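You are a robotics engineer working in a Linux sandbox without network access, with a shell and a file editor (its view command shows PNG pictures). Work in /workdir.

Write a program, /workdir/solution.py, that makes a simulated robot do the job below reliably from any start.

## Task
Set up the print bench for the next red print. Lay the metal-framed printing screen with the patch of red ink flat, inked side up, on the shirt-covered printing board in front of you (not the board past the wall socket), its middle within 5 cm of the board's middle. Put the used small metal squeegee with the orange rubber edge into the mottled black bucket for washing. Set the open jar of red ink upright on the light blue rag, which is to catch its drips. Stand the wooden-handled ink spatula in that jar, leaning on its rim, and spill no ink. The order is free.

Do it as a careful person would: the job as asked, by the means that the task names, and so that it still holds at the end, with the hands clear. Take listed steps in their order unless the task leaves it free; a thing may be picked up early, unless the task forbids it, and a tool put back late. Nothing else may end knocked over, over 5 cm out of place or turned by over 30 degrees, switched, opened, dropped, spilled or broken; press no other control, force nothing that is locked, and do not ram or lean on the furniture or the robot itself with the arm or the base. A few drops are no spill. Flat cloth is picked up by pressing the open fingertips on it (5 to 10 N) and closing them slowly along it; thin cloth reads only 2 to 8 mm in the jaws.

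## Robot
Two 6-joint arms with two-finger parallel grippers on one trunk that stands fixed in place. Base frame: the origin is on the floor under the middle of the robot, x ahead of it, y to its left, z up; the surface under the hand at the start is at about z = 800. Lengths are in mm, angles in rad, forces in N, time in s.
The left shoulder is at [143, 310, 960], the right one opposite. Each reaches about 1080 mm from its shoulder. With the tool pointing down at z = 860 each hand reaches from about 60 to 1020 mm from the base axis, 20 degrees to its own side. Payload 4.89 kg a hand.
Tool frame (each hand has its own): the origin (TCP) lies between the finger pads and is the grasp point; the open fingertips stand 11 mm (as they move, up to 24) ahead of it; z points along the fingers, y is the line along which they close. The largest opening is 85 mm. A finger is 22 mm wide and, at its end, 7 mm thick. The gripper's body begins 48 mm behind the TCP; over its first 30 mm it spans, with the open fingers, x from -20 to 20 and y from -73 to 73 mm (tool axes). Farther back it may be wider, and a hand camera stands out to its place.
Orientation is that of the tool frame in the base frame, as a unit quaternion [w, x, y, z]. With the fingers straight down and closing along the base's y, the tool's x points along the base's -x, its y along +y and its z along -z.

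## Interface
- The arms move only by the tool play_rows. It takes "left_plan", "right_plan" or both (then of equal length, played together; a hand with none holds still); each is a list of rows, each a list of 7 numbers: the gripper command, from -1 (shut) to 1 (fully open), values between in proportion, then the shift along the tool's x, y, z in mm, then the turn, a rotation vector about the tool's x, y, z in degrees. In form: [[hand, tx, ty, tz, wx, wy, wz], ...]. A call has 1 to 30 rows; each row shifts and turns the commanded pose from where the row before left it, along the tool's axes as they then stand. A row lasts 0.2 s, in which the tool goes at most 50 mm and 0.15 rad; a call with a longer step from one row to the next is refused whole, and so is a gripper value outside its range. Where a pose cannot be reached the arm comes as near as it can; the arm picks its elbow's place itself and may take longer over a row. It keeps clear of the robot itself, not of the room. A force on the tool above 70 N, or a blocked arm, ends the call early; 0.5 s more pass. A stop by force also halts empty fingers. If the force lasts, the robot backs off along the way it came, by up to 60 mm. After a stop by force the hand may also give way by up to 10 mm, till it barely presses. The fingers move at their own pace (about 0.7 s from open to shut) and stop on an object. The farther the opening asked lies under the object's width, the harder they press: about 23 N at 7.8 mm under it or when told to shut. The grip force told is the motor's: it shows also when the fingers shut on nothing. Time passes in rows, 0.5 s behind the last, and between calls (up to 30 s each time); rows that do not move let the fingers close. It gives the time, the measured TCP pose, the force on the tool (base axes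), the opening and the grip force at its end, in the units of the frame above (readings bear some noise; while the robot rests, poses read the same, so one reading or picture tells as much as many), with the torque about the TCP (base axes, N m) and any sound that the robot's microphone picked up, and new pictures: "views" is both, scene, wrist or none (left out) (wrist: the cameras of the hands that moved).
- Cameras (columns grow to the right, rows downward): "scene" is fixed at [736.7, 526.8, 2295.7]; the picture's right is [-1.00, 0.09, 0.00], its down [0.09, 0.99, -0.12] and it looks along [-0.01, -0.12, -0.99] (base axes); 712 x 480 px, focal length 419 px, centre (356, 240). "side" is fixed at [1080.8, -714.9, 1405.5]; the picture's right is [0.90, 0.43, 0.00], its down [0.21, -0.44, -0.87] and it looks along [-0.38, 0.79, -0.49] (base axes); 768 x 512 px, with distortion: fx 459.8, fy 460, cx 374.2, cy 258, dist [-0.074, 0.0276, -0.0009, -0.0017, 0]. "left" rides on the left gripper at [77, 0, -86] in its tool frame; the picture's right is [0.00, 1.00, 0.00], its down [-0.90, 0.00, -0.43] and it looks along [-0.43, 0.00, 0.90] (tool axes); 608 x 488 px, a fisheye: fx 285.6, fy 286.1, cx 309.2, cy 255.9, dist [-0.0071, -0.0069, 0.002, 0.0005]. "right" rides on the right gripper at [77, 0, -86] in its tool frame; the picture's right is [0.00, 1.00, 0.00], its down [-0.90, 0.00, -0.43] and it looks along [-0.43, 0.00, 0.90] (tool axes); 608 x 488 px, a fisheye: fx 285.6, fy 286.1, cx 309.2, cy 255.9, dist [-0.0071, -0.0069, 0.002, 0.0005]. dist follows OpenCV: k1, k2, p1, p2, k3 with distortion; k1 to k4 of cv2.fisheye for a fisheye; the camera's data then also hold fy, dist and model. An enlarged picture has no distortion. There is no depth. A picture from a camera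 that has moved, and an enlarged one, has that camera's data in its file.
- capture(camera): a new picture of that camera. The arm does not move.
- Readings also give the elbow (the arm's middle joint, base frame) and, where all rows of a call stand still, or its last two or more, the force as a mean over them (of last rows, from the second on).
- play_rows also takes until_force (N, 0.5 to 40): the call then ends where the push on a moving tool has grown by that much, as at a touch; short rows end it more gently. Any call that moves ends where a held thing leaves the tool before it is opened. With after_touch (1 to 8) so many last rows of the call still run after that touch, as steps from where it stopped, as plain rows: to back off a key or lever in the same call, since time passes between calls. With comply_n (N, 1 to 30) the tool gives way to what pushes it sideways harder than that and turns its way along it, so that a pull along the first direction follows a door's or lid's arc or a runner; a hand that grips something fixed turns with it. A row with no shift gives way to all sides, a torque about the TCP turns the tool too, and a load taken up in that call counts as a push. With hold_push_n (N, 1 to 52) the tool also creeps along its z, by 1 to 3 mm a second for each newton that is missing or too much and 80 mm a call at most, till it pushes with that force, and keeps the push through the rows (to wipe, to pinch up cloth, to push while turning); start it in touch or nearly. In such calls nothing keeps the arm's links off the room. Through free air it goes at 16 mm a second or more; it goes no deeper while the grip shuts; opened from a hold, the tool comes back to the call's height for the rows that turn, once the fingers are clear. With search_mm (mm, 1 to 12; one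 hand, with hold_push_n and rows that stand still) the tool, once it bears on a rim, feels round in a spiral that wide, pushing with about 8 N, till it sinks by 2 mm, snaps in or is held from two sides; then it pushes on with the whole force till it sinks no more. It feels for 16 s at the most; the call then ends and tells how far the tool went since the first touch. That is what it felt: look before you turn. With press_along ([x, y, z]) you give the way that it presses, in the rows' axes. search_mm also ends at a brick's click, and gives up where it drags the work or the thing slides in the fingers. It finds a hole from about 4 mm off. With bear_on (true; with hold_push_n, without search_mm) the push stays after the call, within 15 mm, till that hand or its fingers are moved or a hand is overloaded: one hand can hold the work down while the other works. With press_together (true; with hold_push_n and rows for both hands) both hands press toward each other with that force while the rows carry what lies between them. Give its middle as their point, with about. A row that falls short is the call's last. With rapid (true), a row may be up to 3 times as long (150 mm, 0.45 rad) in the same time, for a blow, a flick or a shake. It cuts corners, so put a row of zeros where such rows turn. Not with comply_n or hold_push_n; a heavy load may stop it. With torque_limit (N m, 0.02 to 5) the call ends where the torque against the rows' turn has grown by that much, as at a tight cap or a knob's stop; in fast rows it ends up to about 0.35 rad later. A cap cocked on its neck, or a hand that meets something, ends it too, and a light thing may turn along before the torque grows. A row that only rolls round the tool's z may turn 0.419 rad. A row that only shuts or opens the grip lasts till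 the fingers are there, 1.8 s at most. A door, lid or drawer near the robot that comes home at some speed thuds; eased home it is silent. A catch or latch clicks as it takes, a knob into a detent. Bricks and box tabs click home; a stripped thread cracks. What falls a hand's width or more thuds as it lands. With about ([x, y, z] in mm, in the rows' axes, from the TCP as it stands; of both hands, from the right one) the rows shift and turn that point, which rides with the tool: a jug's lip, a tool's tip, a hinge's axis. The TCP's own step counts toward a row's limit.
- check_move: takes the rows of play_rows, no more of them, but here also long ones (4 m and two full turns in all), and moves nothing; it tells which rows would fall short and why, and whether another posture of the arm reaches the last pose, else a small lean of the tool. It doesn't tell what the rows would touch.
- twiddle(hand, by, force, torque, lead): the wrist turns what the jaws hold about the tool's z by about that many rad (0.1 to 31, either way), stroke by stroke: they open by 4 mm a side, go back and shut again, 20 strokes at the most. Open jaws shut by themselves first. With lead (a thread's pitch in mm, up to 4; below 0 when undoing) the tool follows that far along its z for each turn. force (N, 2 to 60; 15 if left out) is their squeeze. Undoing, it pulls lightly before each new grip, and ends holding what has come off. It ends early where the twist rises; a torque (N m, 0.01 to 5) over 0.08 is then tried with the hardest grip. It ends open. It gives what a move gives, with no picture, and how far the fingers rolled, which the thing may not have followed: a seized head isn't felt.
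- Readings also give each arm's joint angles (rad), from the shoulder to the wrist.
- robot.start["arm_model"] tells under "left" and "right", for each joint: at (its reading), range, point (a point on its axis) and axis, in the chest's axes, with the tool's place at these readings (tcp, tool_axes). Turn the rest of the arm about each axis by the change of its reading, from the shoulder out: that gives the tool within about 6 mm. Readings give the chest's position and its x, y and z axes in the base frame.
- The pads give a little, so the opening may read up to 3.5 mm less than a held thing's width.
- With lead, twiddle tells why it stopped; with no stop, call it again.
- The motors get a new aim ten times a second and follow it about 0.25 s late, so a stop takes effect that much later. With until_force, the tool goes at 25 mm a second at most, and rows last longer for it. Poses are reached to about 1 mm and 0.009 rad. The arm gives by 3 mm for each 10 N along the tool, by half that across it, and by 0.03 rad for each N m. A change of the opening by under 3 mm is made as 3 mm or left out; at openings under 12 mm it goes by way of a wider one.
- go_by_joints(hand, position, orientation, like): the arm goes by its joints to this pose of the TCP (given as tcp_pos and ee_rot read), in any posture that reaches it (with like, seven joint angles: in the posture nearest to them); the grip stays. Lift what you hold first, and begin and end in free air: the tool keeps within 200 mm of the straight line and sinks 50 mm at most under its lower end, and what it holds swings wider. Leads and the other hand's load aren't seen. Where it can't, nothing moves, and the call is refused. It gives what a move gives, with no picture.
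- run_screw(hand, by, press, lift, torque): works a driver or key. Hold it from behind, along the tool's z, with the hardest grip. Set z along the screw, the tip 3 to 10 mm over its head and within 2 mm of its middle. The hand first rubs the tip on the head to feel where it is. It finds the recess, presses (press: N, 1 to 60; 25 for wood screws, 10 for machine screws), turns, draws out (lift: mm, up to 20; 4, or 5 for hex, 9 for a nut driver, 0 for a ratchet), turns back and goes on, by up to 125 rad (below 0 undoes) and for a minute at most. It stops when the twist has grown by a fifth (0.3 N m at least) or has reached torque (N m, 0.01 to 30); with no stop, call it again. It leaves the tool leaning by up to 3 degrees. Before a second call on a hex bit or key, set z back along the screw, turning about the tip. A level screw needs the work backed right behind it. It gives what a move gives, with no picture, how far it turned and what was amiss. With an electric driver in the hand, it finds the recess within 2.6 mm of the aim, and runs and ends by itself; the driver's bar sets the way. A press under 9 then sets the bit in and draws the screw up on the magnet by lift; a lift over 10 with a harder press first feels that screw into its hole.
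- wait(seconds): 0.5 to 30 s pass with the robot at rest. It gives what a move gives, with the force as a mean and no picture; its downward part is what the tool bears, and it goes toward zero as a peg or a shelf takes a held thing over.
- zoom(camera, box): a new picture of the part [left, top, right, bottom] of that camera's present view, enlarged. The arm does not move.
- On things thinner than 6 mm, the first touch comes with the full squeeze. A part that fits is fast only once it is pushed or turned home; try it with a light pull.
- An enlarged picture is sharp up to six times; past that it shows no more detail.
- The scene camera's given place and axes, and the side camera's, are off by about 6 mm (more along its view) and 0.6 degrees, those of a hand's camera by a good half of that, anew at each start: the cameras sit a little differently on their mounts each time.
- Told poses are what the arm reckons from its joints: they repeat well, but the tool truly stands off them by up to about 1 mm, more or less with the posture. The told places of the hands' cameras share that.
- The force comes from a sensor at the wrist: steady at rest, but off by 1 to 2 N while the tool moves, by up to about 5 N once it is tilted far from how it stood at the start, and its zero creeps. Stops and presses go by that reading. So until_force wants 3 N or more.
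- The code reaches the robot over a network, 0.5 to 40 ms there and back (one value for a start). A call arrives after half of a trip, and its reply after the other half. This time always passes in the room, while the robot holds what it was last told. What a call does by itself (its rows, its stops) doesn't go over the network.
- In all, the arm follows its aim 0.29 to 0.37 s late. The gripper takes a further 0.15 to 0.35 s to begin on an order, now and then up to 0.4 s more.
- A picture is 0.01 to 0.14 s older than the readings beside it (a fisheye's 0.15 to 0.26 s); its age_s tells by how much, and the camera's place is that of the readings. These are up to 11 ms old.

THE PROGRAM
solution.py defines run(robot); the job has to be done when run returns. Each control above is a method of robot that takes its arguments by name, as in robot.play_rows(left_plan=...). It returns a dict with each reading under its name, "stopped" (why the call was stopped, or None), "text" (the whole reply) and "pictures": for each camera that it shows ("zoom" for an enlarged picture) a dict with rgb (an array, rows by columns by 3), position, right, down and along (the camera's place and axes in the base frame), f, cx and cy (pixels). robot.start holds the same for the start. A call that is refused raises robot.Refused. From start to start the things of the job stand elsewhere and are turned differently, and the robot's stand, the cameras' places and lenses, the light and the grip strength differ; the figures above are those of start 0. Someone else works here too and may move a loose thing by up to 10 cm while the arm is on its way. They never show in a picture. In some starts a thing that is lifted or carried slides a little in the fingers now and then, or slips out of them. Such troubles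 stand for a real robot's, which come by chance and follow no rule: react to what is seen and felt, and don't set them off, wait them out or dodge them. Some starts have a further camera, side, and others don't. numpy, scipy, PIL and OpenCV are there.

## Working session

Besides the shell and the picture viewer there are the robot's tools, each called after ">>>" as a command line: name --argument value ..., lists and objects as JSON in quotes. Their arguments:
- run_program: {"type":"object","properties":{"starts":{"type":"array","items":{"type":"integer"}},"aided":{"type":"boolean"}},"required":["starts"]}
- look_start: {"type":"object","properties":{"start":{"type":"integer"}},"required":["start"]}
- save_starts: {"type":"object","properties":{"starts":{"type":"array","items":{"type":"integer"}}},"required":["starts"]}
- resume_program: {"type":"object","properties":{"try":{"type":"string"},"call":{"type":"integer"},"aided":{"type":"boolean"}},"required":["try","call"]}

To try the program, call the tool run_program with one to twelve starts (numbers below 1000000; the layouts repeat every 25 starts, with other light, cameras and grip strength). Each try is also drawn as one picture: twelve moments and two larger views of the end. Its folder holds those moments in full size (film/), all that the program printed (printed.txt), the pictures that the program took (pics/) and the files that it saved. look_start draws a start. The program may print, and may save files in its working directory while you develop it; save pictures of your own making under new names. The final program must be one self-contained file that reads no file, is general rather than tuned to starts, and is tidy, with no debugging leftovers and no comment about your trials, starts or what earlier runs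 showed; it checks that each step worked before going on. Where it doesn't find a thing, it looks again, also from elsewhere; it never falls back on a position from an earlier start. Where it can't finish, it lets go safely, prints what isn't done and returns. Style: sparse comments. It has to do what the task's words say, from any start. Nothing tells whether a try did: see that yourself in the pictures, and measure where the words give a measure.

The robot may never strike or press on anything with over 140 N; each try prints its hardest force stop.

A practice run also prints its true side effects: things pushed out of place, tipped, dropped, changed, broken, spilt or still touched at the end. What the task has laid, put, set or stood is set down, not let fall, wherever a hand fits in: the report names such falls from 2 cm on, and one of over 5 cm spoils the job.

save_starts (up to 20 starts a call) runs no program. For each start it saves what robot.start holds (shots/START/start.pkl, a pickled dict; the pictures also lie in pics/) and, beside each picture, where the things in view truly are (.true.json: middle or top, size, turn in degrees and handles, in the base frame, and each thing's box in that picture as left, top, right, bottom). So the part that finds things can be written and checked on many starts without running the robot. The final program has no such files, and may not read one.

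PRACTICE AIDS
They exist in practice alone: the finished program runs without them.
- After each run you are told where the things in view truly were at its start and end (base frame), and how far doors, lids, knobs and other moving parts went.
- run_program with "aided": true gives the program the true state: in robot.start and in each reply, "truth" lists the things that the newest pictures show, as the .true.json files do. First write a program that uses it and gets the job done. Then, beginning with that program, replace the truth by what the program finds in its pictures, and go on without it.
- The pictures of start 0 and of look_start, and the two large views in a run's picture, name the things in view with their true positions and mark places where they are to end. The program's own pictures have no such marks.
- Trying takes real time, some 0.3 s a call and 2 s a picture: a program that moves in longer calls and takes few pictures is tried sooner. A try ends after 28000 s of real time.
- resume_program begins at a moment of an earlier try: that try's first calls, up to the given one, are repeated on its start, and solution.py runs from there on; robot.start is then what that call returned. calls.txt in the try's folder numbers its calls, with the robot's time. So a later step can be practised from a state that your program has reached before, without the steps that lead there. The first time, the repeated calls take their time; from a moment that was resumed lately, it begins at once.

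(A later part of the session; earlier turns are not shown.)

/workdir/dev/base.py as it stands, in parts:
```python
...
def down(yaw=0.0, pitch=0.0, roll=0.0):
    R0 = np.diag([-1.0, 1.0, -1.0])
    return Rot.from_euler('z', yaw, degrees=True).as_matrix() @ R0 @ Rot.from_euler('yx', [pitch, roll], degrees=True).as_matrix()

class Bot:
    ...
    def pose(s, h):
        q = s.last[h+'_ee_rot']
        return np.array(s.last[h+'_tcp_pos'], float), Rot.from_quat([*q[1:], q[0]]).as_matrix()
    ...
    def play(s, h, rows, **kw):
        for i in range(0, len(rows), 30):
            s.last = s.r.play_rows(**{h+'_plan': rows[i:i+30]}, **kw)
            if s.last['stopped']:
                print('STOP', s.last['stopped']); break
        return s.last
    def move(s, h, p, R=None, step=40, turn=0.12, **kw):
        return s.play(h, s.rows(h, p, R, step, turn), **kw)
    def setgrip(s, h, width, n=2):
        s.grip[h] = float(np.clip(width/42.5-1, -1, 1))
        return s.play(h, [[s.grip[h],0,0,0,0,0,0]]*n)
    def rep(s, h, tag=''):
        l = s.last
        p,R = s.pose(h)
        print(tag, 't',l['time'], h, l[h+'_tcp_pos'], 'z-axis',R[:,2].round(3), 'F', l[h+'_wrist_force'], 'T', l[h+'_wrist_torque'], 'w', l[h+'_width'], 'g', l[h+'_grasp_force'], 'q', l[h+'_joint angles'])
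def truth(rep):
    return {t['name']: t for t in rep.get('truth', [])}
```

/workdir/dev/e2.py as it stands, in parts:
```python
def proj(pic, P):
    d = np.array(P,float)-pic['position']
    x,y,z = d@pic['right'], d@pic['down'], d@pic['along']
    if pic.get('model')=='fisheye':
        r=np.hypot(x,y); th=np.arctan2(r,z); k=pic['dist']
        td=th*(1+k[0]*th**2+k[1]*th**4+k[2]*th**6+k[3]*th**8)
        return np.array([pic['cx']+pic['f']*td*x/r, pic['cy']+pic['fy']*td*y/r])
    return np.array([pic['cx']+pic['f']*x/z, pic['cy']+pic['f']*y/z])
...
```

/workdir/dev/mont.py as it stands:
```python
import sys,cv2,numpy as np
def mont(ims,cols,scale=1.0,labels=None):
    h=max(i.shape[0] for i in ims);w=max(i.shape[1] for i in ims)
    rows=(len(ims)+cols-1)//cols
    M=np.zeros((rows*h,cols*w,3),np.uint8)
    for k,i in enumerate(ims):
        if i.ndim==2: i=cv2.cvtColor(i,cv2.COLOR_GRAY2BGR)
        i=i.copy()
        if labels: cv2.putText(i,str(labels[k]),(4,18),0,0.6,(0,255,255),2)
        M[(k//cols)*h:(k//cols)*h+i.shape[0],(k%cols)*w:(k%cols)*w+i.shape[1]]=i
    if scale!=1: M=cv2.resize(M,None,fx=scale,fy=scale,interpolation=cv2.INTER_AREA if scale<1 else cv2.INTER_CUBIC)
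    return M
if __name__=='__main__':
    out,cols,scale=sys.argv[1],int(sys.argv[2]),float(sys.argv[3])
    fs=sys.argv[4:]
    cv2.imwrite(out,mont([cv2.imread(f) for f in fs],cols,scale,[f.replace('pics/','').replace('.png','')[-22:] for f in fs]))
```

View /workdir/dev/m1.png

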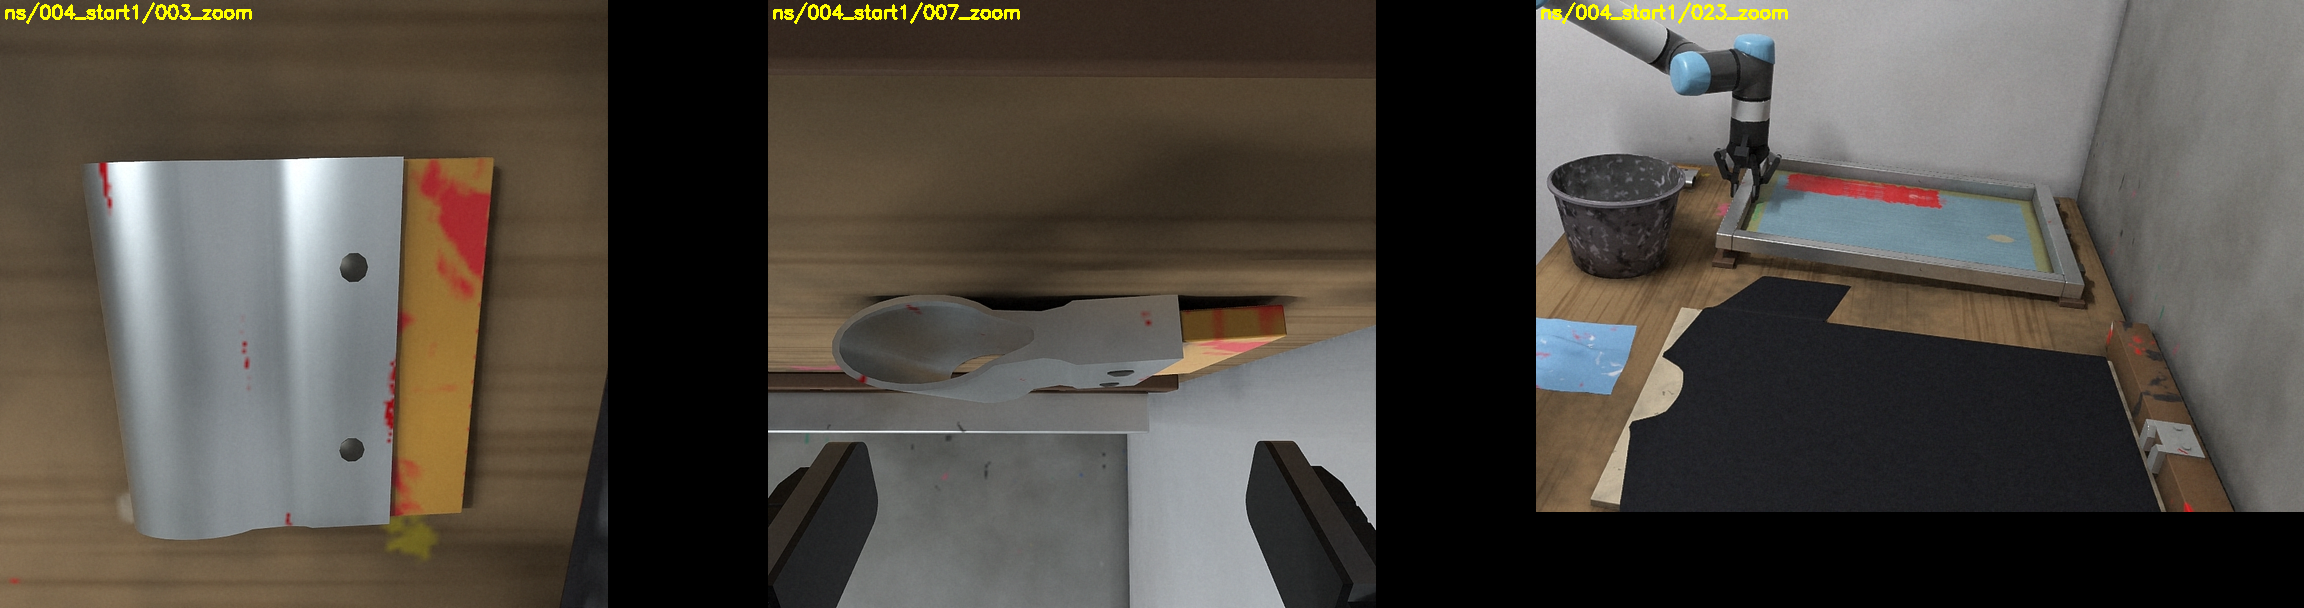

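```bash
cd /workdir; cat > dev/geo.py <<'E'
import numpy as np, cv2, json
def load(f):
    p=json.load(open(f.replace('.png','.json')))
    p={k:(np.array(v,float) if isinstance(v,list) else v) for k,v in p.items()}
    p['rgb']=cv2.imread(f)[...,::-1].copy(); return p
def project(pic,P):
    d=np.asarray(P,float)-pic['position']
    x,y,z=d@pic['right'],d@pic['down'],d@pic['along']
    fy=pic.get('fy',pic['f'])
    if pic.get('model')=='fisheye':
        r=np.hypot(x,y)+1e-9; th=np.arctan2(r,z); k=pic['dist']
        s=th*(1+k[0]*th**2+k[1]*th**4+k[2]*th**6+k[3]*th**8)/r
        return np.stack([pic['cx']+pic['f']*s*x,pic['cy']+fy*s*y],-1)
    x=x/z;y=y/z
    if pic.get('model')=='radial':
        k=pic['dist'];r2=x*x+y*y;s=1+k[0]*r2+k[1]*r2**2+k[4]*r2**3
        x,y=x*s+2*k[2]*x*y+k[3]*(r2+2*x*x),y*s+k[2]*(r2+2*y*y)+2*k[3]*x*y
    return np.stack([pic['cx']+pic['f']*x,pic['cy']+fy*y],-1)
def plane(pic,o,a,b,na,nb,res):
    A,B=np.meshgrid(np.arange(na)*res,np.arange(nb)*res)
    P=np.array(o,float)+A[...,None]*np.array(a,float)+B[...,None]*np.array(b,float)
    uv=project(pic,P).astype(np.float32)
    return cv2.remap(pic['rgb'],uv[...,0],uv[...,1],cv2.INTER_CUBIC)[...,::-1].copy()
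def grid(im,step):
    o=im.copy()
    for x in range(0,im.shape[1],step): cv2.line(o,(x,0),(x,im.shape[0]),(0,255,0),1)
    for y in range(0,im.shape[0],step): cv2.line(o,(0,y),(im.shape[1],y),(0,255,0),1)
    return cv2.addWeighted(im,.7,o,.3,0)
E
python3 -c "
import sys; sys.path.insert(0,'dev')
from geo import *
p=load('runs/004_start1/pics/007_zoom.png')
a=grid(plane(p,[433,830,840],[0,1,0],[0,0,-1],1400,500,0.1),100)
p=load('runs/004_start1/pics/003_zoom.png')
b=grid(plane(p,[420,830,815],[0,1,0],[1,0,0],1400,600,0.1),100)
cv2.imwrite('dev/m1.png',np.vstack([a,b]))
"
```

```text
(no output)
```

View /workdir/dev/m1.png

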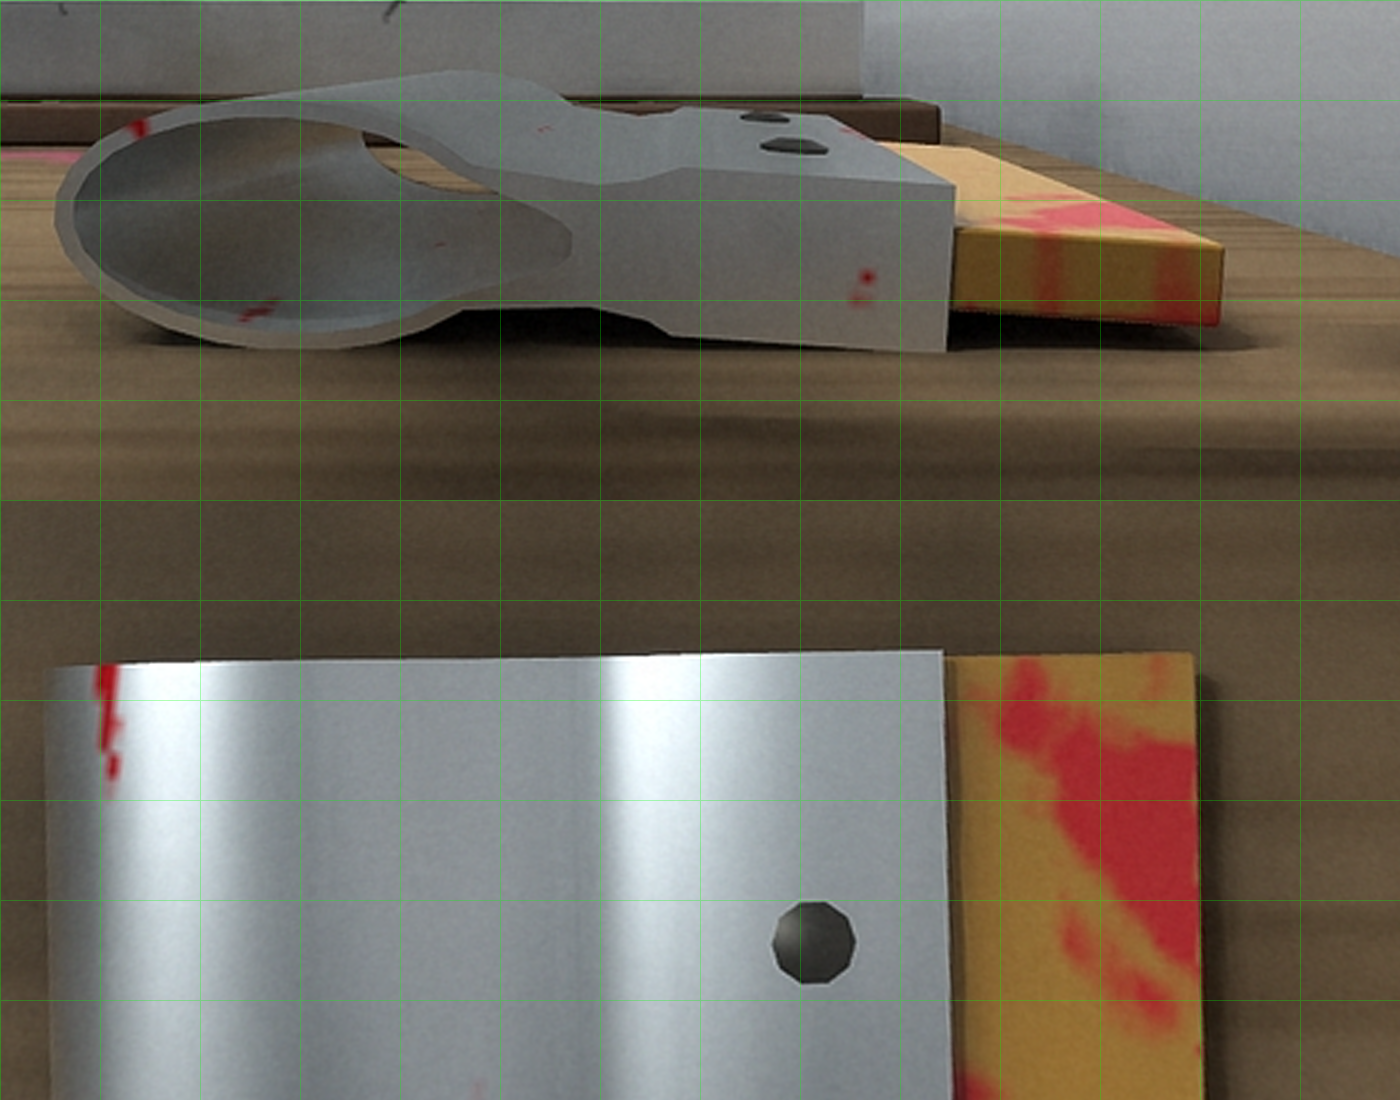

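```bash
cd /workdir; cat > dev/e3.py <<'E'
def show(b, name):
    t = truth(b.last).get(name)
    if t: print('   ', name, t['centre'], t['yaw'], t['tilt'], t['foot_top_z'])
def run(robot):
    b = Bot(robot)
    T = truth(robot.start)
    c = np.array(T['small squeegee']['centre'])
    b.move('left', [c[0],c[1],1050], down(0))
    b.move('left', [c[0],c[1]-75,870], down(90)); b.setgrip('left',0,3)
    for dy in (-80,-35,-25,-15,-8,-2,4,15,25,45):
        b.move('left', [c[0],c[1]+dy,856], down(0))
        b.move('left', [c[0],c[1]+dy,815], down(0), step=2, until_force=3); b.rep('left', 'dy %d'%dy)
        b.move('left', [c[0],c[1]+dy,858], down(0))
    show(b,'small squeegee')
    b.move('left', [c[0],c[1]-30,900], down(0))
    b.move('left', [c[0],c[1]-50,1050], down(0))
    s = np.array(T['inking screen']['centre'])
    g = s+[-301,0,0]
    b.move('left', [g[0],g[1],950], down(90)); b.setgrip('left',60)
    b.move('left', [g[0],g[1],836], down(90), step=20); b.rep('left')
    b.setgrip('left',0,3); b.rep('left')
    for k in range(8):
        b.play('left', [[-1,0,0,-5,0,0,0]]*3+[[-1,0,0,0,0,0,0]]*3); b.rep('left', 'lift%d'%k)
        show(b,'inking screen')
    robot.zoom(camera='side', box=[300,100,700,366])
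    for k in range(6):
        b.play('left', [[-1,0,0,0,1.5,0,0]]*2+[[-1,0,0,0,0,0,0]]*3); b.rep('left', 'turn%d'%k)
        show(b,'inking screen')
    robot.zoom(camera='side', box=[300,100,700,366])
    robot.capture(camera='left')
E
cat dev/base.py dev/e3.py > solution.py
python3 - <<'E'
import sys; sys.path.insert(0,'dev')
from base import *
print(down(90).round(2))
E
```

```text
[[-0. -1.  0.]
 [-1.  0.  0.]
 [ 0.  0. -1.]]
```

>>> run_program --starts '[1]' --aided true

```text
start 1: the program ran to its end; ended at 89 s after 56 calls; force stops 0; side effects: print screen is still touched; print screen doesn't lie flat; picture: runs/005_start1/film.png
truly, at the start (base frame, mm): inking screen middle [981.0, 730.0, 827.0], turned -90.0 degrees; left platen top [978.0, 90.0, 812.0], turned -90.0 degrees; small squeegee middle [488.0, 897.0, 810.0], turned 1.0 degrees; small bucket middle [488.0, 487.0, 880.0], turned 67.0 degrees; red ink jar middle [531.0, -256.0, 843.0], turned -164.0 degrees; wiping rag middle [500.0, 161.0, 802.0], its own corners [[395.0, 248.0, 800.0], [410.0, 57.0, 800.0], [601.0, 76.0, 800.0], [585.0, 265.0, 800.0]], 96% lying open; ink spatula middle [413.0, -150.0, 808.0], turned 0.0 degrees; red jar top [531.0, -256.0, 804.0], turned -164.0 degrees
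truly, at the end (base frame, mm): inking screen middle [980.0, 729.0, 882.0], turned -90.0 degrees; left platen top [978.0, 90.0, 812.0], turned -90.0 degrees; small squeegee middle [488.0, 897.0, 810.0], turned 1.0 degrees; small bucket middle [488.0, 487.0, 880.0], turned 67.0 degrees; red ink jar middle [531.0, -256.0, 843.0], turned -164.0 degrees; wiping rag middle [500.0, 161.0, 802.0], its own corners [[395.0, 248.0, 800.0], [410.0, 57.0, 800.0], [601.0, 76.0, 800.0], [585.0, 265.0, 800.0]], 96% lying open; ink spatula middle [413.0, -150.0, 808.0], turned 0.0 degrees; red jar top [531.0, -256.0, 804.0], turned -164.0 degrees
, 1.466, 2.039, 1.581, 0.913]
    inking screen [978.0, 730.0, 855.0] -90.0 5 [810.0, 899.0]
lift4 t 73.0 left [678.4, 730.2, 910.5] z-axis [ 0.001  0.001 -1.   ] F [0.3, 1.2, -7.4] T [-0.05, 1.24, -0.06] w 32.6 g 38.0 q [-0.66, 0.555, 0.0, 1.461, 2.018, 1.571, 0.908]
    inking screen [977.0, 729.0, 862.0] -90.0 7 [810.0, 914.0]
lift5 t 75.7 left [679.2, 730.6, 925.9] z-axis [ 0.001  0.001 -1.   ] F [-2.1, 0.4, -7.7] T [-0.07, 1.03, -0.06] w 32.9 g 39.0 q [-0.66, 0.543, 0.0, 1.436, 1.981, 1.571, 0.908]
    inking screen [977.0, 730.0, 870.0] -90.0 8 [810.0, 929.0]
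lift6 t 77.5 left [679.9, 729.8, 940.7] z-axis [ 0.003 -0.    -1.   ] F [-0.1, 0.9, -7.3] T [-0.13, 1.33, 0.01] w 33.7 g 38.3 q [-0.658, 0.531, 0.0, 1.417, 1.948, 1.571, 0.911]
    inking screen [976.0, 729.0, 877.0] -90.0 10 [810.0, 944.0]
lift7 t 79.4 left [679.8, 729.9, 955.5] z-axis [ 0.004  0.001 -1.   ] F [-0.3, 0.2, -7.1] T [-0.19, 0.89, 0.02] w 34.0 g 38.4 q [-0.658, 0.517, 0.0, 1.398, 1.918, 1.569, 0.911]
    inking screen [975.0, 729.0, 884.0] -90.0 11 [809.0, 959.0]
turn0 t 81.1 left [680.0, 729.7, 955.9] z-axis [ 0.048  0.003 -0.999] F [-1.2, 0.2, -6.7] T [0.04, 0.98, -0.03] w 34.8 g 39.3 q [-0.668, 0.496, 0.0, 1.44, 1.976, 1.543, 0.901]
    inking screen [976.0, 729.0, 884.0] -90.0 11 [809.0, 958.0]
turn1 t 82.7 left [679.8, 729.9, 955.7] z-axis [ 0.105  0.006 -0.995] F [-0.3, -0.1, -7.6] T [-0.05, 0.93, -0.03] w 35.5 g 39.1 q [-0.681, 0.475, 0.0, 1.489, 2.047, 1.51, 0.89]
    inking screen [976.0, 729.0, 883.0] -90.0 11 [809.0, 957.0]
turn2 t 84.3 left [680.0, 730.2, 955.9] z-axis [ 0.155  0.003 -0.988] F [-2.3, 1.0, -7.7] T [-0.15, 0.8, -0.06] w 36.3 g 39.0 q [-0.693, 0.457, 0.0, 1.527, 2.107, 1.473, 0.88]
    inking screen [977.0, 729.0, 883.0] -90.0 11 [809.0, 957.0]
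turn3 t 85.9 left [680.0, 730.2, 956.1] z-axis [ 0.21  -0.002 -0.978] F [-2.0, 0.4, -7.6] T [-0.01, 0.79, -0.01] w 37.4 g 39.4 q [-0.707, 0.44, 0.0, 1.573, 2.173, 1.435, 0.871]
    inking screen [978.0, 729.0, 883.0] -90.0 11 [809.0, 956.0]
turn4 t 87.5 left [679.9, 730.4, 955.9] z-axis [ 0.258 -0.    -0.966] F [-0.3, 1.8, -7.9] T [-0.17, 0.82, -0.07] w 38.1 g 38.6 q [-0.721, 0.426, 0.0, 1.614, 2.239, 1.398, 0.864]
    inking screen [979.0, 729.0, 882.0] -90.0 11 [809.0, 955.0]
turn5 t 89.1 left [679.8, 730.7, 955.8] z-axis [ 0.311  0.001 -0.95 ] F [-1.8, 1.2, -7.6] T [-0.11, 0.73, -0.07] w 38.5 g 38.9 q [-0.733, 0.412, 0.0, 1.655, 2.306, 1.363, 0.859]
    inking screen [980.0, 729.0, 882.0] -90.0 11 [809.0, 954.0]
```

```bash
cd /workdir; cut -c1-150 runs/005_start1/printed.txt | head -36; P=runs/005_start1/pics; python3 dev/mont.py dev/m1.png 3 0.85 $P/*zoom.png $(ls $P/*left.png | tail -1)
```

```text
STOP stopped in row 18 (left hand): the force on the tool changed by as much as was asked; the commanded pose now lies on the row's line, as far along
dy -80 t 16.2 left [488.2, 817.7, 824.2] z-axis [ 0.002  0.    -1.   ] F [-1.6, -0.4, 3.4] T [-0.2, -0.13, -0.02] w 0.0 g 31.1 q [-0.981, 0.461, 0.0, 
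STOP stopped in row 7 (left hand): the force on the tool changed by as much as was asked; the commanded pose now lies on the row's line, as far along 
dy -35 t 19.9 left [488.2, 862.0, 848.2] z-axis [-0.008  0.004 -1.   ] F [-0.6, -0.7, 1.3] T [0.04, -0.1, 0.0] w 0.0 g 31.6 q [-1.018, 0.48, 0.0, 1.77
STOP stopped in row 8 (left hand): the force on the tool changed by as much as was asked; the commanded pose now lies on the row's line, as far along 
dy -25 t 23.6 left [487.8, 872.0, 846.8] z-axis [ 0.002  0.    -1.   ] F [-0.6, 0.4, 0.4] T [-0.04, -0.09, 0.01] w 0.0 g 30.9 q [-1.031, 0.494, 0.0, 1
STOP stopped in row 9 (left hand): the force on the tool changed by as much as was asked; the commanded pose now lies on the row's line, as far along 
dy -15 t 27.4 left [488.7, 881.7, 843.7] z-axis [ 0.002  0.    -1.   ] F [-0.6, 0.5, 0.3] T [-0.07, -0.1, 0.0] w 0.0 g 31.3 q [-1.037, 0.515, 0.0, 1.7
STOP stopped in row 9 (left hand): the force on the tool changed by as much as was asked; the commanded pose now lies on the row's line, as far along 
dy -8 t 31.2 left [487.6, 888.8, 842.7] z-axis [ 0.002  0.    -1.   ] F [-0.4, -0.1, 0.5] T [0.01, -0.06, 0.01] w 0.0 g 31.6 q [-1.044, 0.524, 0.0, 1.
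STOP stopped in row 10 (left hand): the force on the tool changed by as much as was asked; the commanded pose now lies on the row's line, as far along
dy -2 t 35.2 left [488.5, 895.1, 842.7] z-axis [ 0.002  0.    -1.   ] F [-1.0, 0.0, 0.1] T [-0.01, -0.16, 0.01] w 0.0 g 31.3 q [-1.049, 0.534, 0.0, 1.
STOP stopped in row 9 (left hand): the force on the tool changed by as much as was asked; the commanded pose now lies on the row's line, as far along 
dy 4 t 39.2 left [487.7, 900.2, 842.1] z-axis [ 0.004  0.002 -1.   ] F [0.5, -0.4, 1.1] T [0.05, 0.05, 0.0] w 0.0 g 31.3 q [-1.054, 0.539, 0.0, 1.693,
STOP stopped in row 10 (left hand): the force on the tool changed by as much as was asked; the commanded pose now lies on the row's line, as far along
dy 15 t 43.2 left [487.8, 911.7, 841.5] z-axis [-0.004  0.006 -1.   ] F [-0.2, 0.5, 0.0] T [-0.08, -0.01, 0.0] w 0.0 g 31.5 q [-1.059, 0.559, 0.0, 1.6
STOP stopped in row 11 (left hand): the force on the tool changed by as much as was asked; the commanded pose now lies on the row's line, as far along
dy 25 t 47.5 left [488.4, 922.0, 840.7] z-axis [ 0.004  0.002 -1.   ] F [-0.5, 0.2, 0.8] T [-0.05, -0.08, -0.01] w 0.0 g 31.4 q [-1.07, 0.574, 0.0, 1.
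STOP stopped in row 12 (left hand): the force on the tool changed by as much as was asked; the commanded pose now lies on the row's line, as far along
dy 45 t 52.0 left [488.3, 941.9, 835.3] z-axis [ 0.004  0.002 -1.   ] F [0.0, 0.6, 0.3] T [-0.07, -0.01, 0.02] w 0.0 g 31.5 q [-1.084, 0.613, 0.0, 1.5
    small squeegee [488.0, 897.0, 810.0] 1.0 4 [794.0, 825.0]
 t 62.3 left [678.8, 730.0, 836.5] z-axis [-0.003  0.003 -1.   ] F [-0.8, 0.6, 0.5] T [-0.08, -0.11, -0.01] w 59.9 g 0.1 q [-0.658, 0.646, 0.0, 1.524,
 t 64.1 left [680.3, 730.0, 838.9] z-axis [ 0.003  0.003 -1.   ] F [-1.3, -1.4, 7.0] T [-0.18, -0.29, 0.09] w 30.0 g 38.3 q [-0.658, 0.642, 0.0, 1.524
lift0 t 65.9 left [679.3, 730.4, 848.5] z-axis [-0.01   0.004 -1.   ] F [-0.5, 0.8, -5.6] T [-0.15, 0.3, 0.06] w 30.0 g 39.2 q [-0.656, 0.632, 0.0, 1.
    inking screen [980.0, 730.0, 832.0] -90.0 1 [811.0, 852.0]
lift1 t 67.7 left [679.0, 730.4, 863.3] z-axis [-0.024  0.004 -1.   ] F [0.0, 0.9, -7.3] T [0.11, 0.66, 0.08] w 30.0 g 38.7 q [-0.653, 0.618, 0.0, 1.4
    inking screen [979.0, 730.0, 839.0] -90.0 2 [811.0, 867.0]
lift2 t 69.5 left [679.2, 730.1, 877.9] z-axis [-0.041  0.004 -0.999] F [-0.1, 0.7, -7.9] T [-0.04, 1.42, 0.05] w 30.3 g 38.9 q [-0.649, 0.607, 0.0, 1
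    inking screen [979.0, 730.0, 846.0] -90.0 4 [811.0, 882.0]
lift3 t 71.3 left [678.8, 730.0, 894.9] z-axis [-0.011  0.006 -1.   ] F [-0.1, 0.8, -6.5] T [-0.13, 1.32, 0.04] w 31.4 g 38.8 q [-0.656, 0.576, 0.0, 1
    inking screen [978.0, 730.0, 855.0] -90.0 5 [810.0, 899.0]
lift4 t 73.0 left [678.4, 730.2, 910.5] z-axis [ 0.001  0.001 -1.   ] F [0.3, 1.2, -7.4] T [-0.05, 1.24, -0.06] w 32.6 g 38.0 q [-0.66, 0.555, 0.0, 1.
    inking screen [977.0, 729.0, 862.0] -90.0 7 [810.0, 914.0]
lift5 t 75.7 left [679.2, 730.6, 925.9] z-axis [ 0.001  0.001 -1.   ] F [-2.1, 0.4, -7.7] T [-0.07, 1.03, -0.06] w 32.9 g 39.0 q [-0.66, 0.543, 0.0, 1
    inking screen [977.0, 730.0, 870.0] -90.0 8 [810.0, 929.0]
lift6 t 77.5 left [679.9, 729.8, 940.7] z-axis [ 0.003 -0.    -1.   ] F [-0.1, 0.9, -7.3] T [-0.13, 1.33, 0.01] w 33.7 g 38.3 q [-0.658, 0.531, 0.0, 1
```

View /workdir/dev/m1.png

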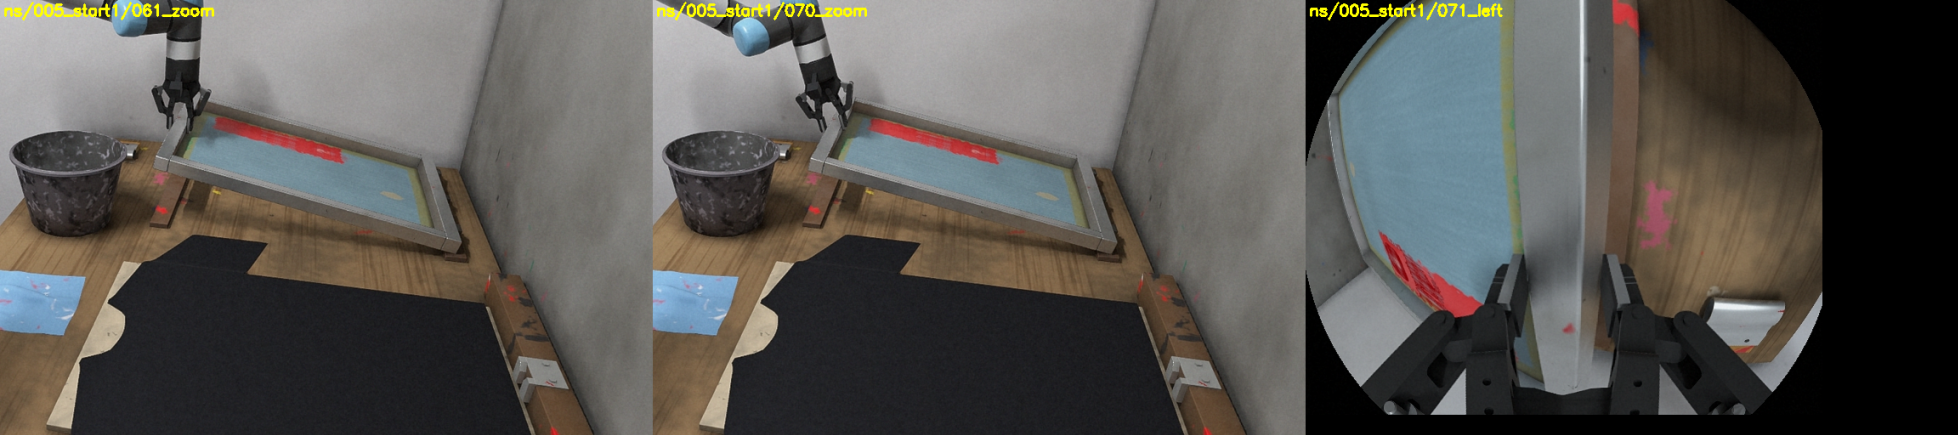

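```bash
cd /workdir; python3 - <<'E'
import sys; sys.path.insert(0,'dev')
from geo import *
ims=[]
for s,c in ((21,(928,90)),(7,(978,140))):
    p=load(f'shots/{s}/pics/000_scene.png')
    ims.append(grid(plane(p,[c[0]+450,c[1]+1000,812],[0,-1,0],[-1,0,0],1600,1150,1.0),100))
cv2.imwrite('dev/m1.png',ims[0])
E
cat > dev/reach.py <<'E'
import sys; sys.path.insert(0,'dev')
from base import *
def stretch(h,p,R):
    s=1 if h=='left' else -1
    w=np.array(p,float)-242*R[:,2]-[60,420*s,960]
    a=np.arctan2(w[1],w[0])+s*np.arcsin(133.5/np.hypot(*w[:2]))
    d=np.array([np.cos(a),np.sin(a),0]); n=np.array([-d[1],d[0],0])
    v=np.cross(R[:,2],n); v/=np.linalg.norm(v)
    w4=w-100*v
    return np.hypot(w4@d,w4[2])
if __name__=='__main__':
    print(stretch('left',[965.6,527,879.7],down(0)))
    for name,h,y in (('L s1 start','left',592),('L s1 end c40','left',45),('L s1 end c-110','left',-105),('R pick c140','right',145),('L pick','left',565),('L put c40','left',250),('L put c-110','left',100)):
        for t in (20,25,30,35,40):
            xs=[x for x in range(600,1200,2) if stretch(h,[x,y,860],down(0,-t))<805]
            print(name,t,max(xs),end=' | ')
        print()
E
python3 dev/reach.py
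```

```text
818.2115451041307
L s1 start 20 1030 | L s1 start 25 1048 | L s1 start 30 1064 | L s1 start 35 1078 | L s1 start 40 1090 | 
L s1 end c40 20 964 | L s1 end c40 25 982 | L s1 end c40 30 998 | L s1 end c40 35 1012 | L s1 end c40 40 1024 | 
L s1 end c-110 20 878 | L s1 end c-110 25 896 | L s1 end c-110 30 912 | L s1 end c-110 35 928 | L s1 end c-110 40 940 | 
R pick c140 20 848 | R pick c140 25 866 | R pick c140 30 882 | R pick c140 35 898 | R pick c140 40 910 | 
L pick 20 1034 | L pick 25 1052 | L pick 30 1068 | L pick 35 1084 | L pick 40 1096 | 
L put c40 20 1030 | L put c40 25 1046 | L put c40 30 1064 | L put c40 35 1078 | L put c40 40 1090 | 
L put c-110 20 986 | L put c-110 25 1004 | L put c-110 30 1020 | L put c-110 35 1036 | L put c-110 40 1048 | 
```

View /workdir/dev/m1.png

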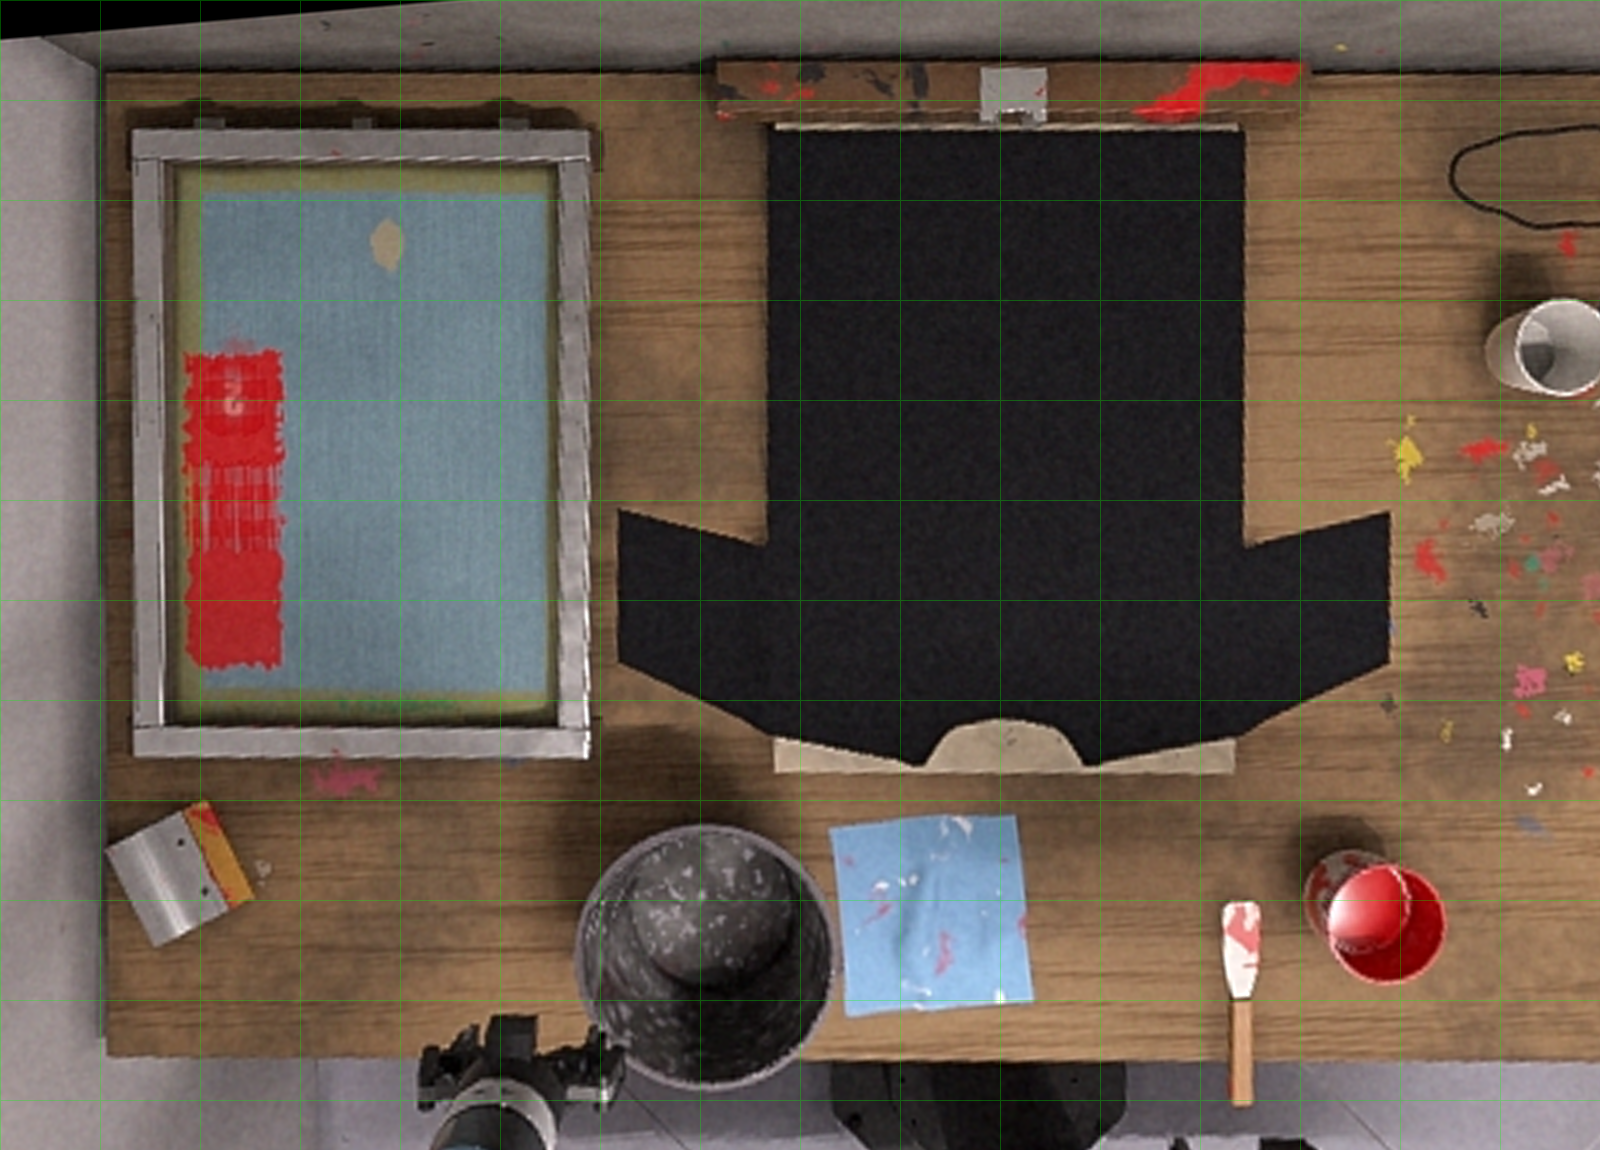

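```bash
cd /workdir; cat > dev/e4.py <<'E'
def show(b, name):
    t = truth(b.last).get(name)
    if t: print('   ', name, t['centre'], t['yaw'], t['tilt'], t['foot_top_z'])
    return t
def run(robot):
    b = Bot(robot)
    T = truth(robot.start)
    t = T['small squeegee']
    c = np.array(t['centre'])
    b.move('left', [c[0],c[1]-50,1050], down(0))
    for th in (27, 20, 34):
        c = np.array(t['centre']); yaw = t['yaw']
        e = np.array([-np.sin(np.radians(yaw)), np.cos(np.radians(yaw)), 0]); Z = np.array([0,0,1.])
        R = down(yaw, 0, -th)
        if R[:,2]@e < 0: R = down(yaw, 0, th)
        a = np.radians(th); u = e*np.cos(a)+Z*np.sin(a)
        f = np.array([c[0],c[1],819.]) - 23*e
        g = f - 16.7*u - 23*R[:,2]
        b.move('left', g+[0,0,40], R); b.setgrip('left', 48)
        b.move('left', g+[0,0,8], R)
        r = b.move('left', g-[0,0,6], R, step=1, until_force=3); b.rep('left', 'touch %d %s'%(th, g.round(1))); print(r['stopped'])
        b.setgrip('left', 0, 3); b.rep('left','shut'); t = show(b,'small squeegee')
        b.move('left', b.pose('left')[0]+[0,0,15], None, step=5, views='wrist'); b.rep('left','up'); t = show(b,'small squeegee')
        robot.zoom(camera='left', box=[160,160,460,460])
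        b.last = robot.wait(seconds=3); b.rep('left','wait'); t = show(b,'small squeegee')
        b.move('left', b.pose('left')[0]-[0,0,18], None, step=2, until_force=3)
        b.setgrip('left', 48); b.move('left', g+[0,0,50], R, views='wrist'); t = show(b,'small squeegee')
E
cat dev/base.py dev/e4.py > solution.py
```

```text
(no output)
```

>>> run_program --starts '[1]' --aided true

```text
start 1: the program ran to its end; ended at 52 s after 34 calls; force stops 0; side effects: none; picture: runs/006_start1/film.png
truly, at the start (base frame, mm): inking screen middle [981.0, 730.0, 827.0], turned -90.0 degrees; left platen top [978.0, 90.0, 812.0], turned -90.0 degrees; small squeegee middle [488.0, 897.0, 810.0], turned 1.0 degrees; small bucket middle [488.0, 487.0, 880.0], turned 67.0 degrees; red ink jar middle [531.0, -256.0, 843.0], turned -164.0 degrees; wiping rag middle [500.0, 161.0, 802.0], its own corners [[395.0, 248.0, 800.0], [410.0, 57.0, 800.0], [601.0, 76.0, 800.0], [585.0, 265.0, 800.0]], 96% lying open; ink spatula middle [413.0, -150.0, 808.0], turned 0.0 degrees; red jar top [531.0, -256.0, 804.0], turned -164.0 degrees
truly, at the end (base frame, mm): inking screen middle [981.0, 730.0, 827.0], turned -90.0 degrees; left platen top [978.0, 90.0, 812.0], turned -90.0 degrees; small squeegee middle [487.0, 917.0, 810.0], turned 1.0 degrees; small bucket middle [488.0, 487.0, 880.0], turned 67.0 degrees; red ink jar middle [531.0, -256.0, 843.0], turned -164.0 degrees; wiping rag middle [500.0, 161.0, 802.0], its own corners [[395.0, 248.0, 800.0], [410.0, 57.0, 800.0], [601.0, 76.0, 800.0], [585.0, 265.0, 800.0]], 96% lying open; ink spatula middle [413.0, -150.0, 808.0], turned 0.0 degrees; red jar top [531.0, -256.0, 804.0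], turned -164.0 degrees
 as much as was asked; the commanded pose now lies on the row's line, as far along as the tool got
shut t 29.0 left [489.4, 854.1, 835.0] z-axis [-0.006  0.367 -0.93 ] F [0.5, -2.5, 9.3] T [0.87, 0.05, -0.01] w 35.9 g 37.1 q [-0.922, 0.48, 0.0, 1.99, 2.768, 1.798, -0.93]
    small squeegee [488.0, 900.0, 811.0] 2.0 5 [794.0, 827.0]
up t 30.8 left [489.4, 854.4, 848.0] z-axis [-0.006  0.354 -0.935] F [-0.6, -3.0, 5.0] T [0.75, -0.04, -0.03] w 31.1 g 35.4 q [-0.925, 0.452, 0.0, 1.976, 2.719, 1.791, -0.934]
    small squeegee [488.0, 902.0, 816.0] 1.0 13 [792.0, 841.0]
wait t 34.3 left [489.4, 854.5, 848.0] z-axis [-0.006  0.354 -0.935] F [-0.4, -3.2, 5.7] T [0.75, 0.0, 0.01] w 31.1 g 35.5 q [-0.925, 0.454, 0.0, 1.976, 2.719, 1.791, -0.934]
    small squeegee [488.0, 902.0, 816.0] 1.0 13 [792.0, 840.0]
STOP stopped in row 4 (left hand): the force on the tool changed by as much as was asked; the commanded pose now lies on the row's line, as far along as the tool got
    small squeegee [488.0, 905.0, 810.0] 1.0 4 [794.0, 825.0]
STOP stopped in row 5 (left hand): the force on the tool changed by as much as was asked; the commanded pose now lies on the row's line, as far along as the tool got
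touch 34 [488.9 855.3 828.7] t 42.3 left [489.5, 856.0, 834.3] z-axis [-0.01   0.56  -0.828] F [1.0, -2.3, 0.8] T [0.24, 0.07, 0.06] w 48.1 g 0.1 q [-0.866, 0.536, 0.0, 2.063, 3.07, 1.951, -0.934]
stopped in row 5 (left hand): the force on the tool changed by as much as was asked; the commanded pose now lies on the row's line, as far along as the tool got
shut t 43.9 left [489.3, 855.7, 835.9] z-axis [-0.016  0.574 -0.819] F [0.3, -3.0, 3.2] T [0.63, -0.04, 0.0] w 27.4 g 38.5 q [-0.859, 0.539, 0.0, 2.065, 3.081, 1.967, -0.934]
    small squeegee [487.0, 912.0, 811.0] 1.0 5 [794.0, 828.0]
up t 45.0 left [489.0, 856.3, 851.4] z-axis [-0.014  0.579 -0.815] F [0.9, -1.3, 2.7] T [0.92, 0.0, 0.01] w 21.8 g 38.9 q [-0.859, 0.506, 0.0, 2.063, 3.053, 1.97, -0.935]
    small squeegee [487.0, 914.0, 818.0] 1.0 15 [792.0, 844.0]
wait t 48.6 left [489.0, 856.2, 851.4] z-axis [-0.014  0.577 -0.816] F [0.9, -2.0, 2.7] T [0.93, 0.01, -0.01] w 21.8 g 39.1 q [-0.859, 0.506, 0.0, 2.063, 3.053, 1.97, -0.935]
    small squeegee [487.0, 914.0, 818.0] 1.0 15 [792.0, 844.0]
STOP stopped in row 2 (left hand): the force on the tool changed by as much as was asked; the commanded pose now lies on the row's line, as far along as the tool got
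    small squeegee [487.0, 917.0, 810.0] 1.0 4 [794.0, 825.0]
```

```bash
cd /workdir; D=$(ls -d runs/* | tail -1); cut -c1-260 $D/printed.txt | sed 's/ q \[.*//' | grep -v ^STOP; python3 dev/mont.py dev/m1.png 3 0.9 $D/pics/*zoom.png
```

```text
touch 27 [488.8 848.7 831.9] t 11.4 left [488.9, 848.5, 832.5] z-axis [-0.006  0.453 -0.892] F [0.7, -2.6, 0.4] T [0.3, 0.03, 0.03] w 48.5 g 0.6
stopped in row 10 (left hand): the force on the tool changed by as much as was asked; the commanded pose now lies on the row's line, as far along as the tool got
shut t 12.9 left [488.9, 848.2, 836.2] z-axis [-0.004  0.468 -0.884] F [0.9, -4.4, 5.9] T [0.82, 0.18, 0.12] w 31.8 g 38.9
    small squeegee [488.0, 898.0, 811.0] 1.0 6 [793.0, 829.0]
up t 14.1 left [488.9, 849.2, 848.6] z-axis [-0.004  0.464 -0.886] F [1.1, -1.3, 3.2] T [0.62, 0.05, 0.03] w 28.5 g 38.7
    small squeegee [488.0, 900.0, 817.0] 1.0 14 [792.0, 842.0]
wait t 17.7 left [488.9, 849.1, 848.6] z-axis [-0.004  0.464 -0.886] F [0.4, -1.5, 3.5] T [0.63, -0.03, 0.02] w 28.5 g 39.3
    small squeegee [488.0, 900.0, 817.0] 1.0 14 [792.0, 842.0]
    small squeegee [488.0, 901.0, 810.0] 1.0 4 [794.0, 825.0]
touch 20 [488.8 854.4 834.9] t 27.2 left [488.8, 854.5, 830.5] z-axis [-0.005  0.345 -0.939] F [0.5, -2.0, 0.8] T [0.24, 0.04, 0.01] w 48.1 g 0.2
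stopped in row 14 (left hand): the force on the tool changed by as much as was asked; the commanded pose now lies on the row's line, as far along as the tool got
shut t 29.0 left [489.4, 854.1, 835.0] z-axis [-0.006  0.367 -0.93 ] F [0.5, -2.5, 9.3] T [0.87, 0.05, -0.01] w 35.9 g 37.1
    small squeegee [488.0, 900.0, 811.0] 2.0 5 [794.0, 827.0]
up t 30.8 left [489.4, 854.4, 848.0] z-axis [-0.006  0.354 -0.935] F [-0.6, -3.0, 5.0] T [0.75, -0.04, -0.03] w 31.1 g 35.4
    small squeegee [488.0, 902.0, 816.0] 1.0 13 [792.0, 841.0]
wait t 34.3 left [489.4, 854.5, 848.0] z-axis [-0.006  0.354 -0.935] F [-0.4, -3.2, 5.7] T [0.75, 0.0, 0.01] w 31.1 g 35.5
    small squeegee [488.0, 902.0, 816.0] 1.0 13 [792.0, 840.0]
    small squeegee [488.0, 905.0, 810.0] 1.0 4 [794.0, 825.0]
touch 34 [488.9 855.3 828.7] t 42.3 left [489.5, 856.0, 834.3] z-axis [-0.01   0.56  -0.828] F [1.0, -2.3, 0.8] T [0.24, 0.07, 0.06] w 48.1 g 0.1
stopped in row 5 (left hand): the force on the tool changed by as much as was asked; the commanded pose now lies on the row's line, as far along as the tool got
shut t 43.9 left [489.3, 855.7, 835.9] z-axis [-0.016  0.574 -0.819] F [0.3, -3.0, 3.2] T [0.63, -0.04, 0.0] w 27.4 g 38.5
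    small squeegee [487.0, 912.0, 811.0] 1.0 5 [794.0, 828.0]
up t 45.0 left [489.0, 856.3, 851.4] z-axis [-0.014  0.579 -0.815] F [0.9, -1.3, 2.7] T [0.92, 0.0, 0.01] w 21.8 g 38.9
    small squeegee [487.0, 914.0, 818.0] 1.0 15 [792.0, 844.0]
wait t 48.6 left [489.0, 856.2, 851.4] z-axis [-0.014  0.577 -0.816] F [0.9, -2.0, 2.7] T [0.93, 0.01, -0.01] w 21.8 g 39.1
    small squeegee [487.0, 914.0, 818.0] 1.0 15 [792.0, 844.0]
    small squeegee [487.0, 917.0, 810.0] 1.0 4 [794.0, 825.0]
```

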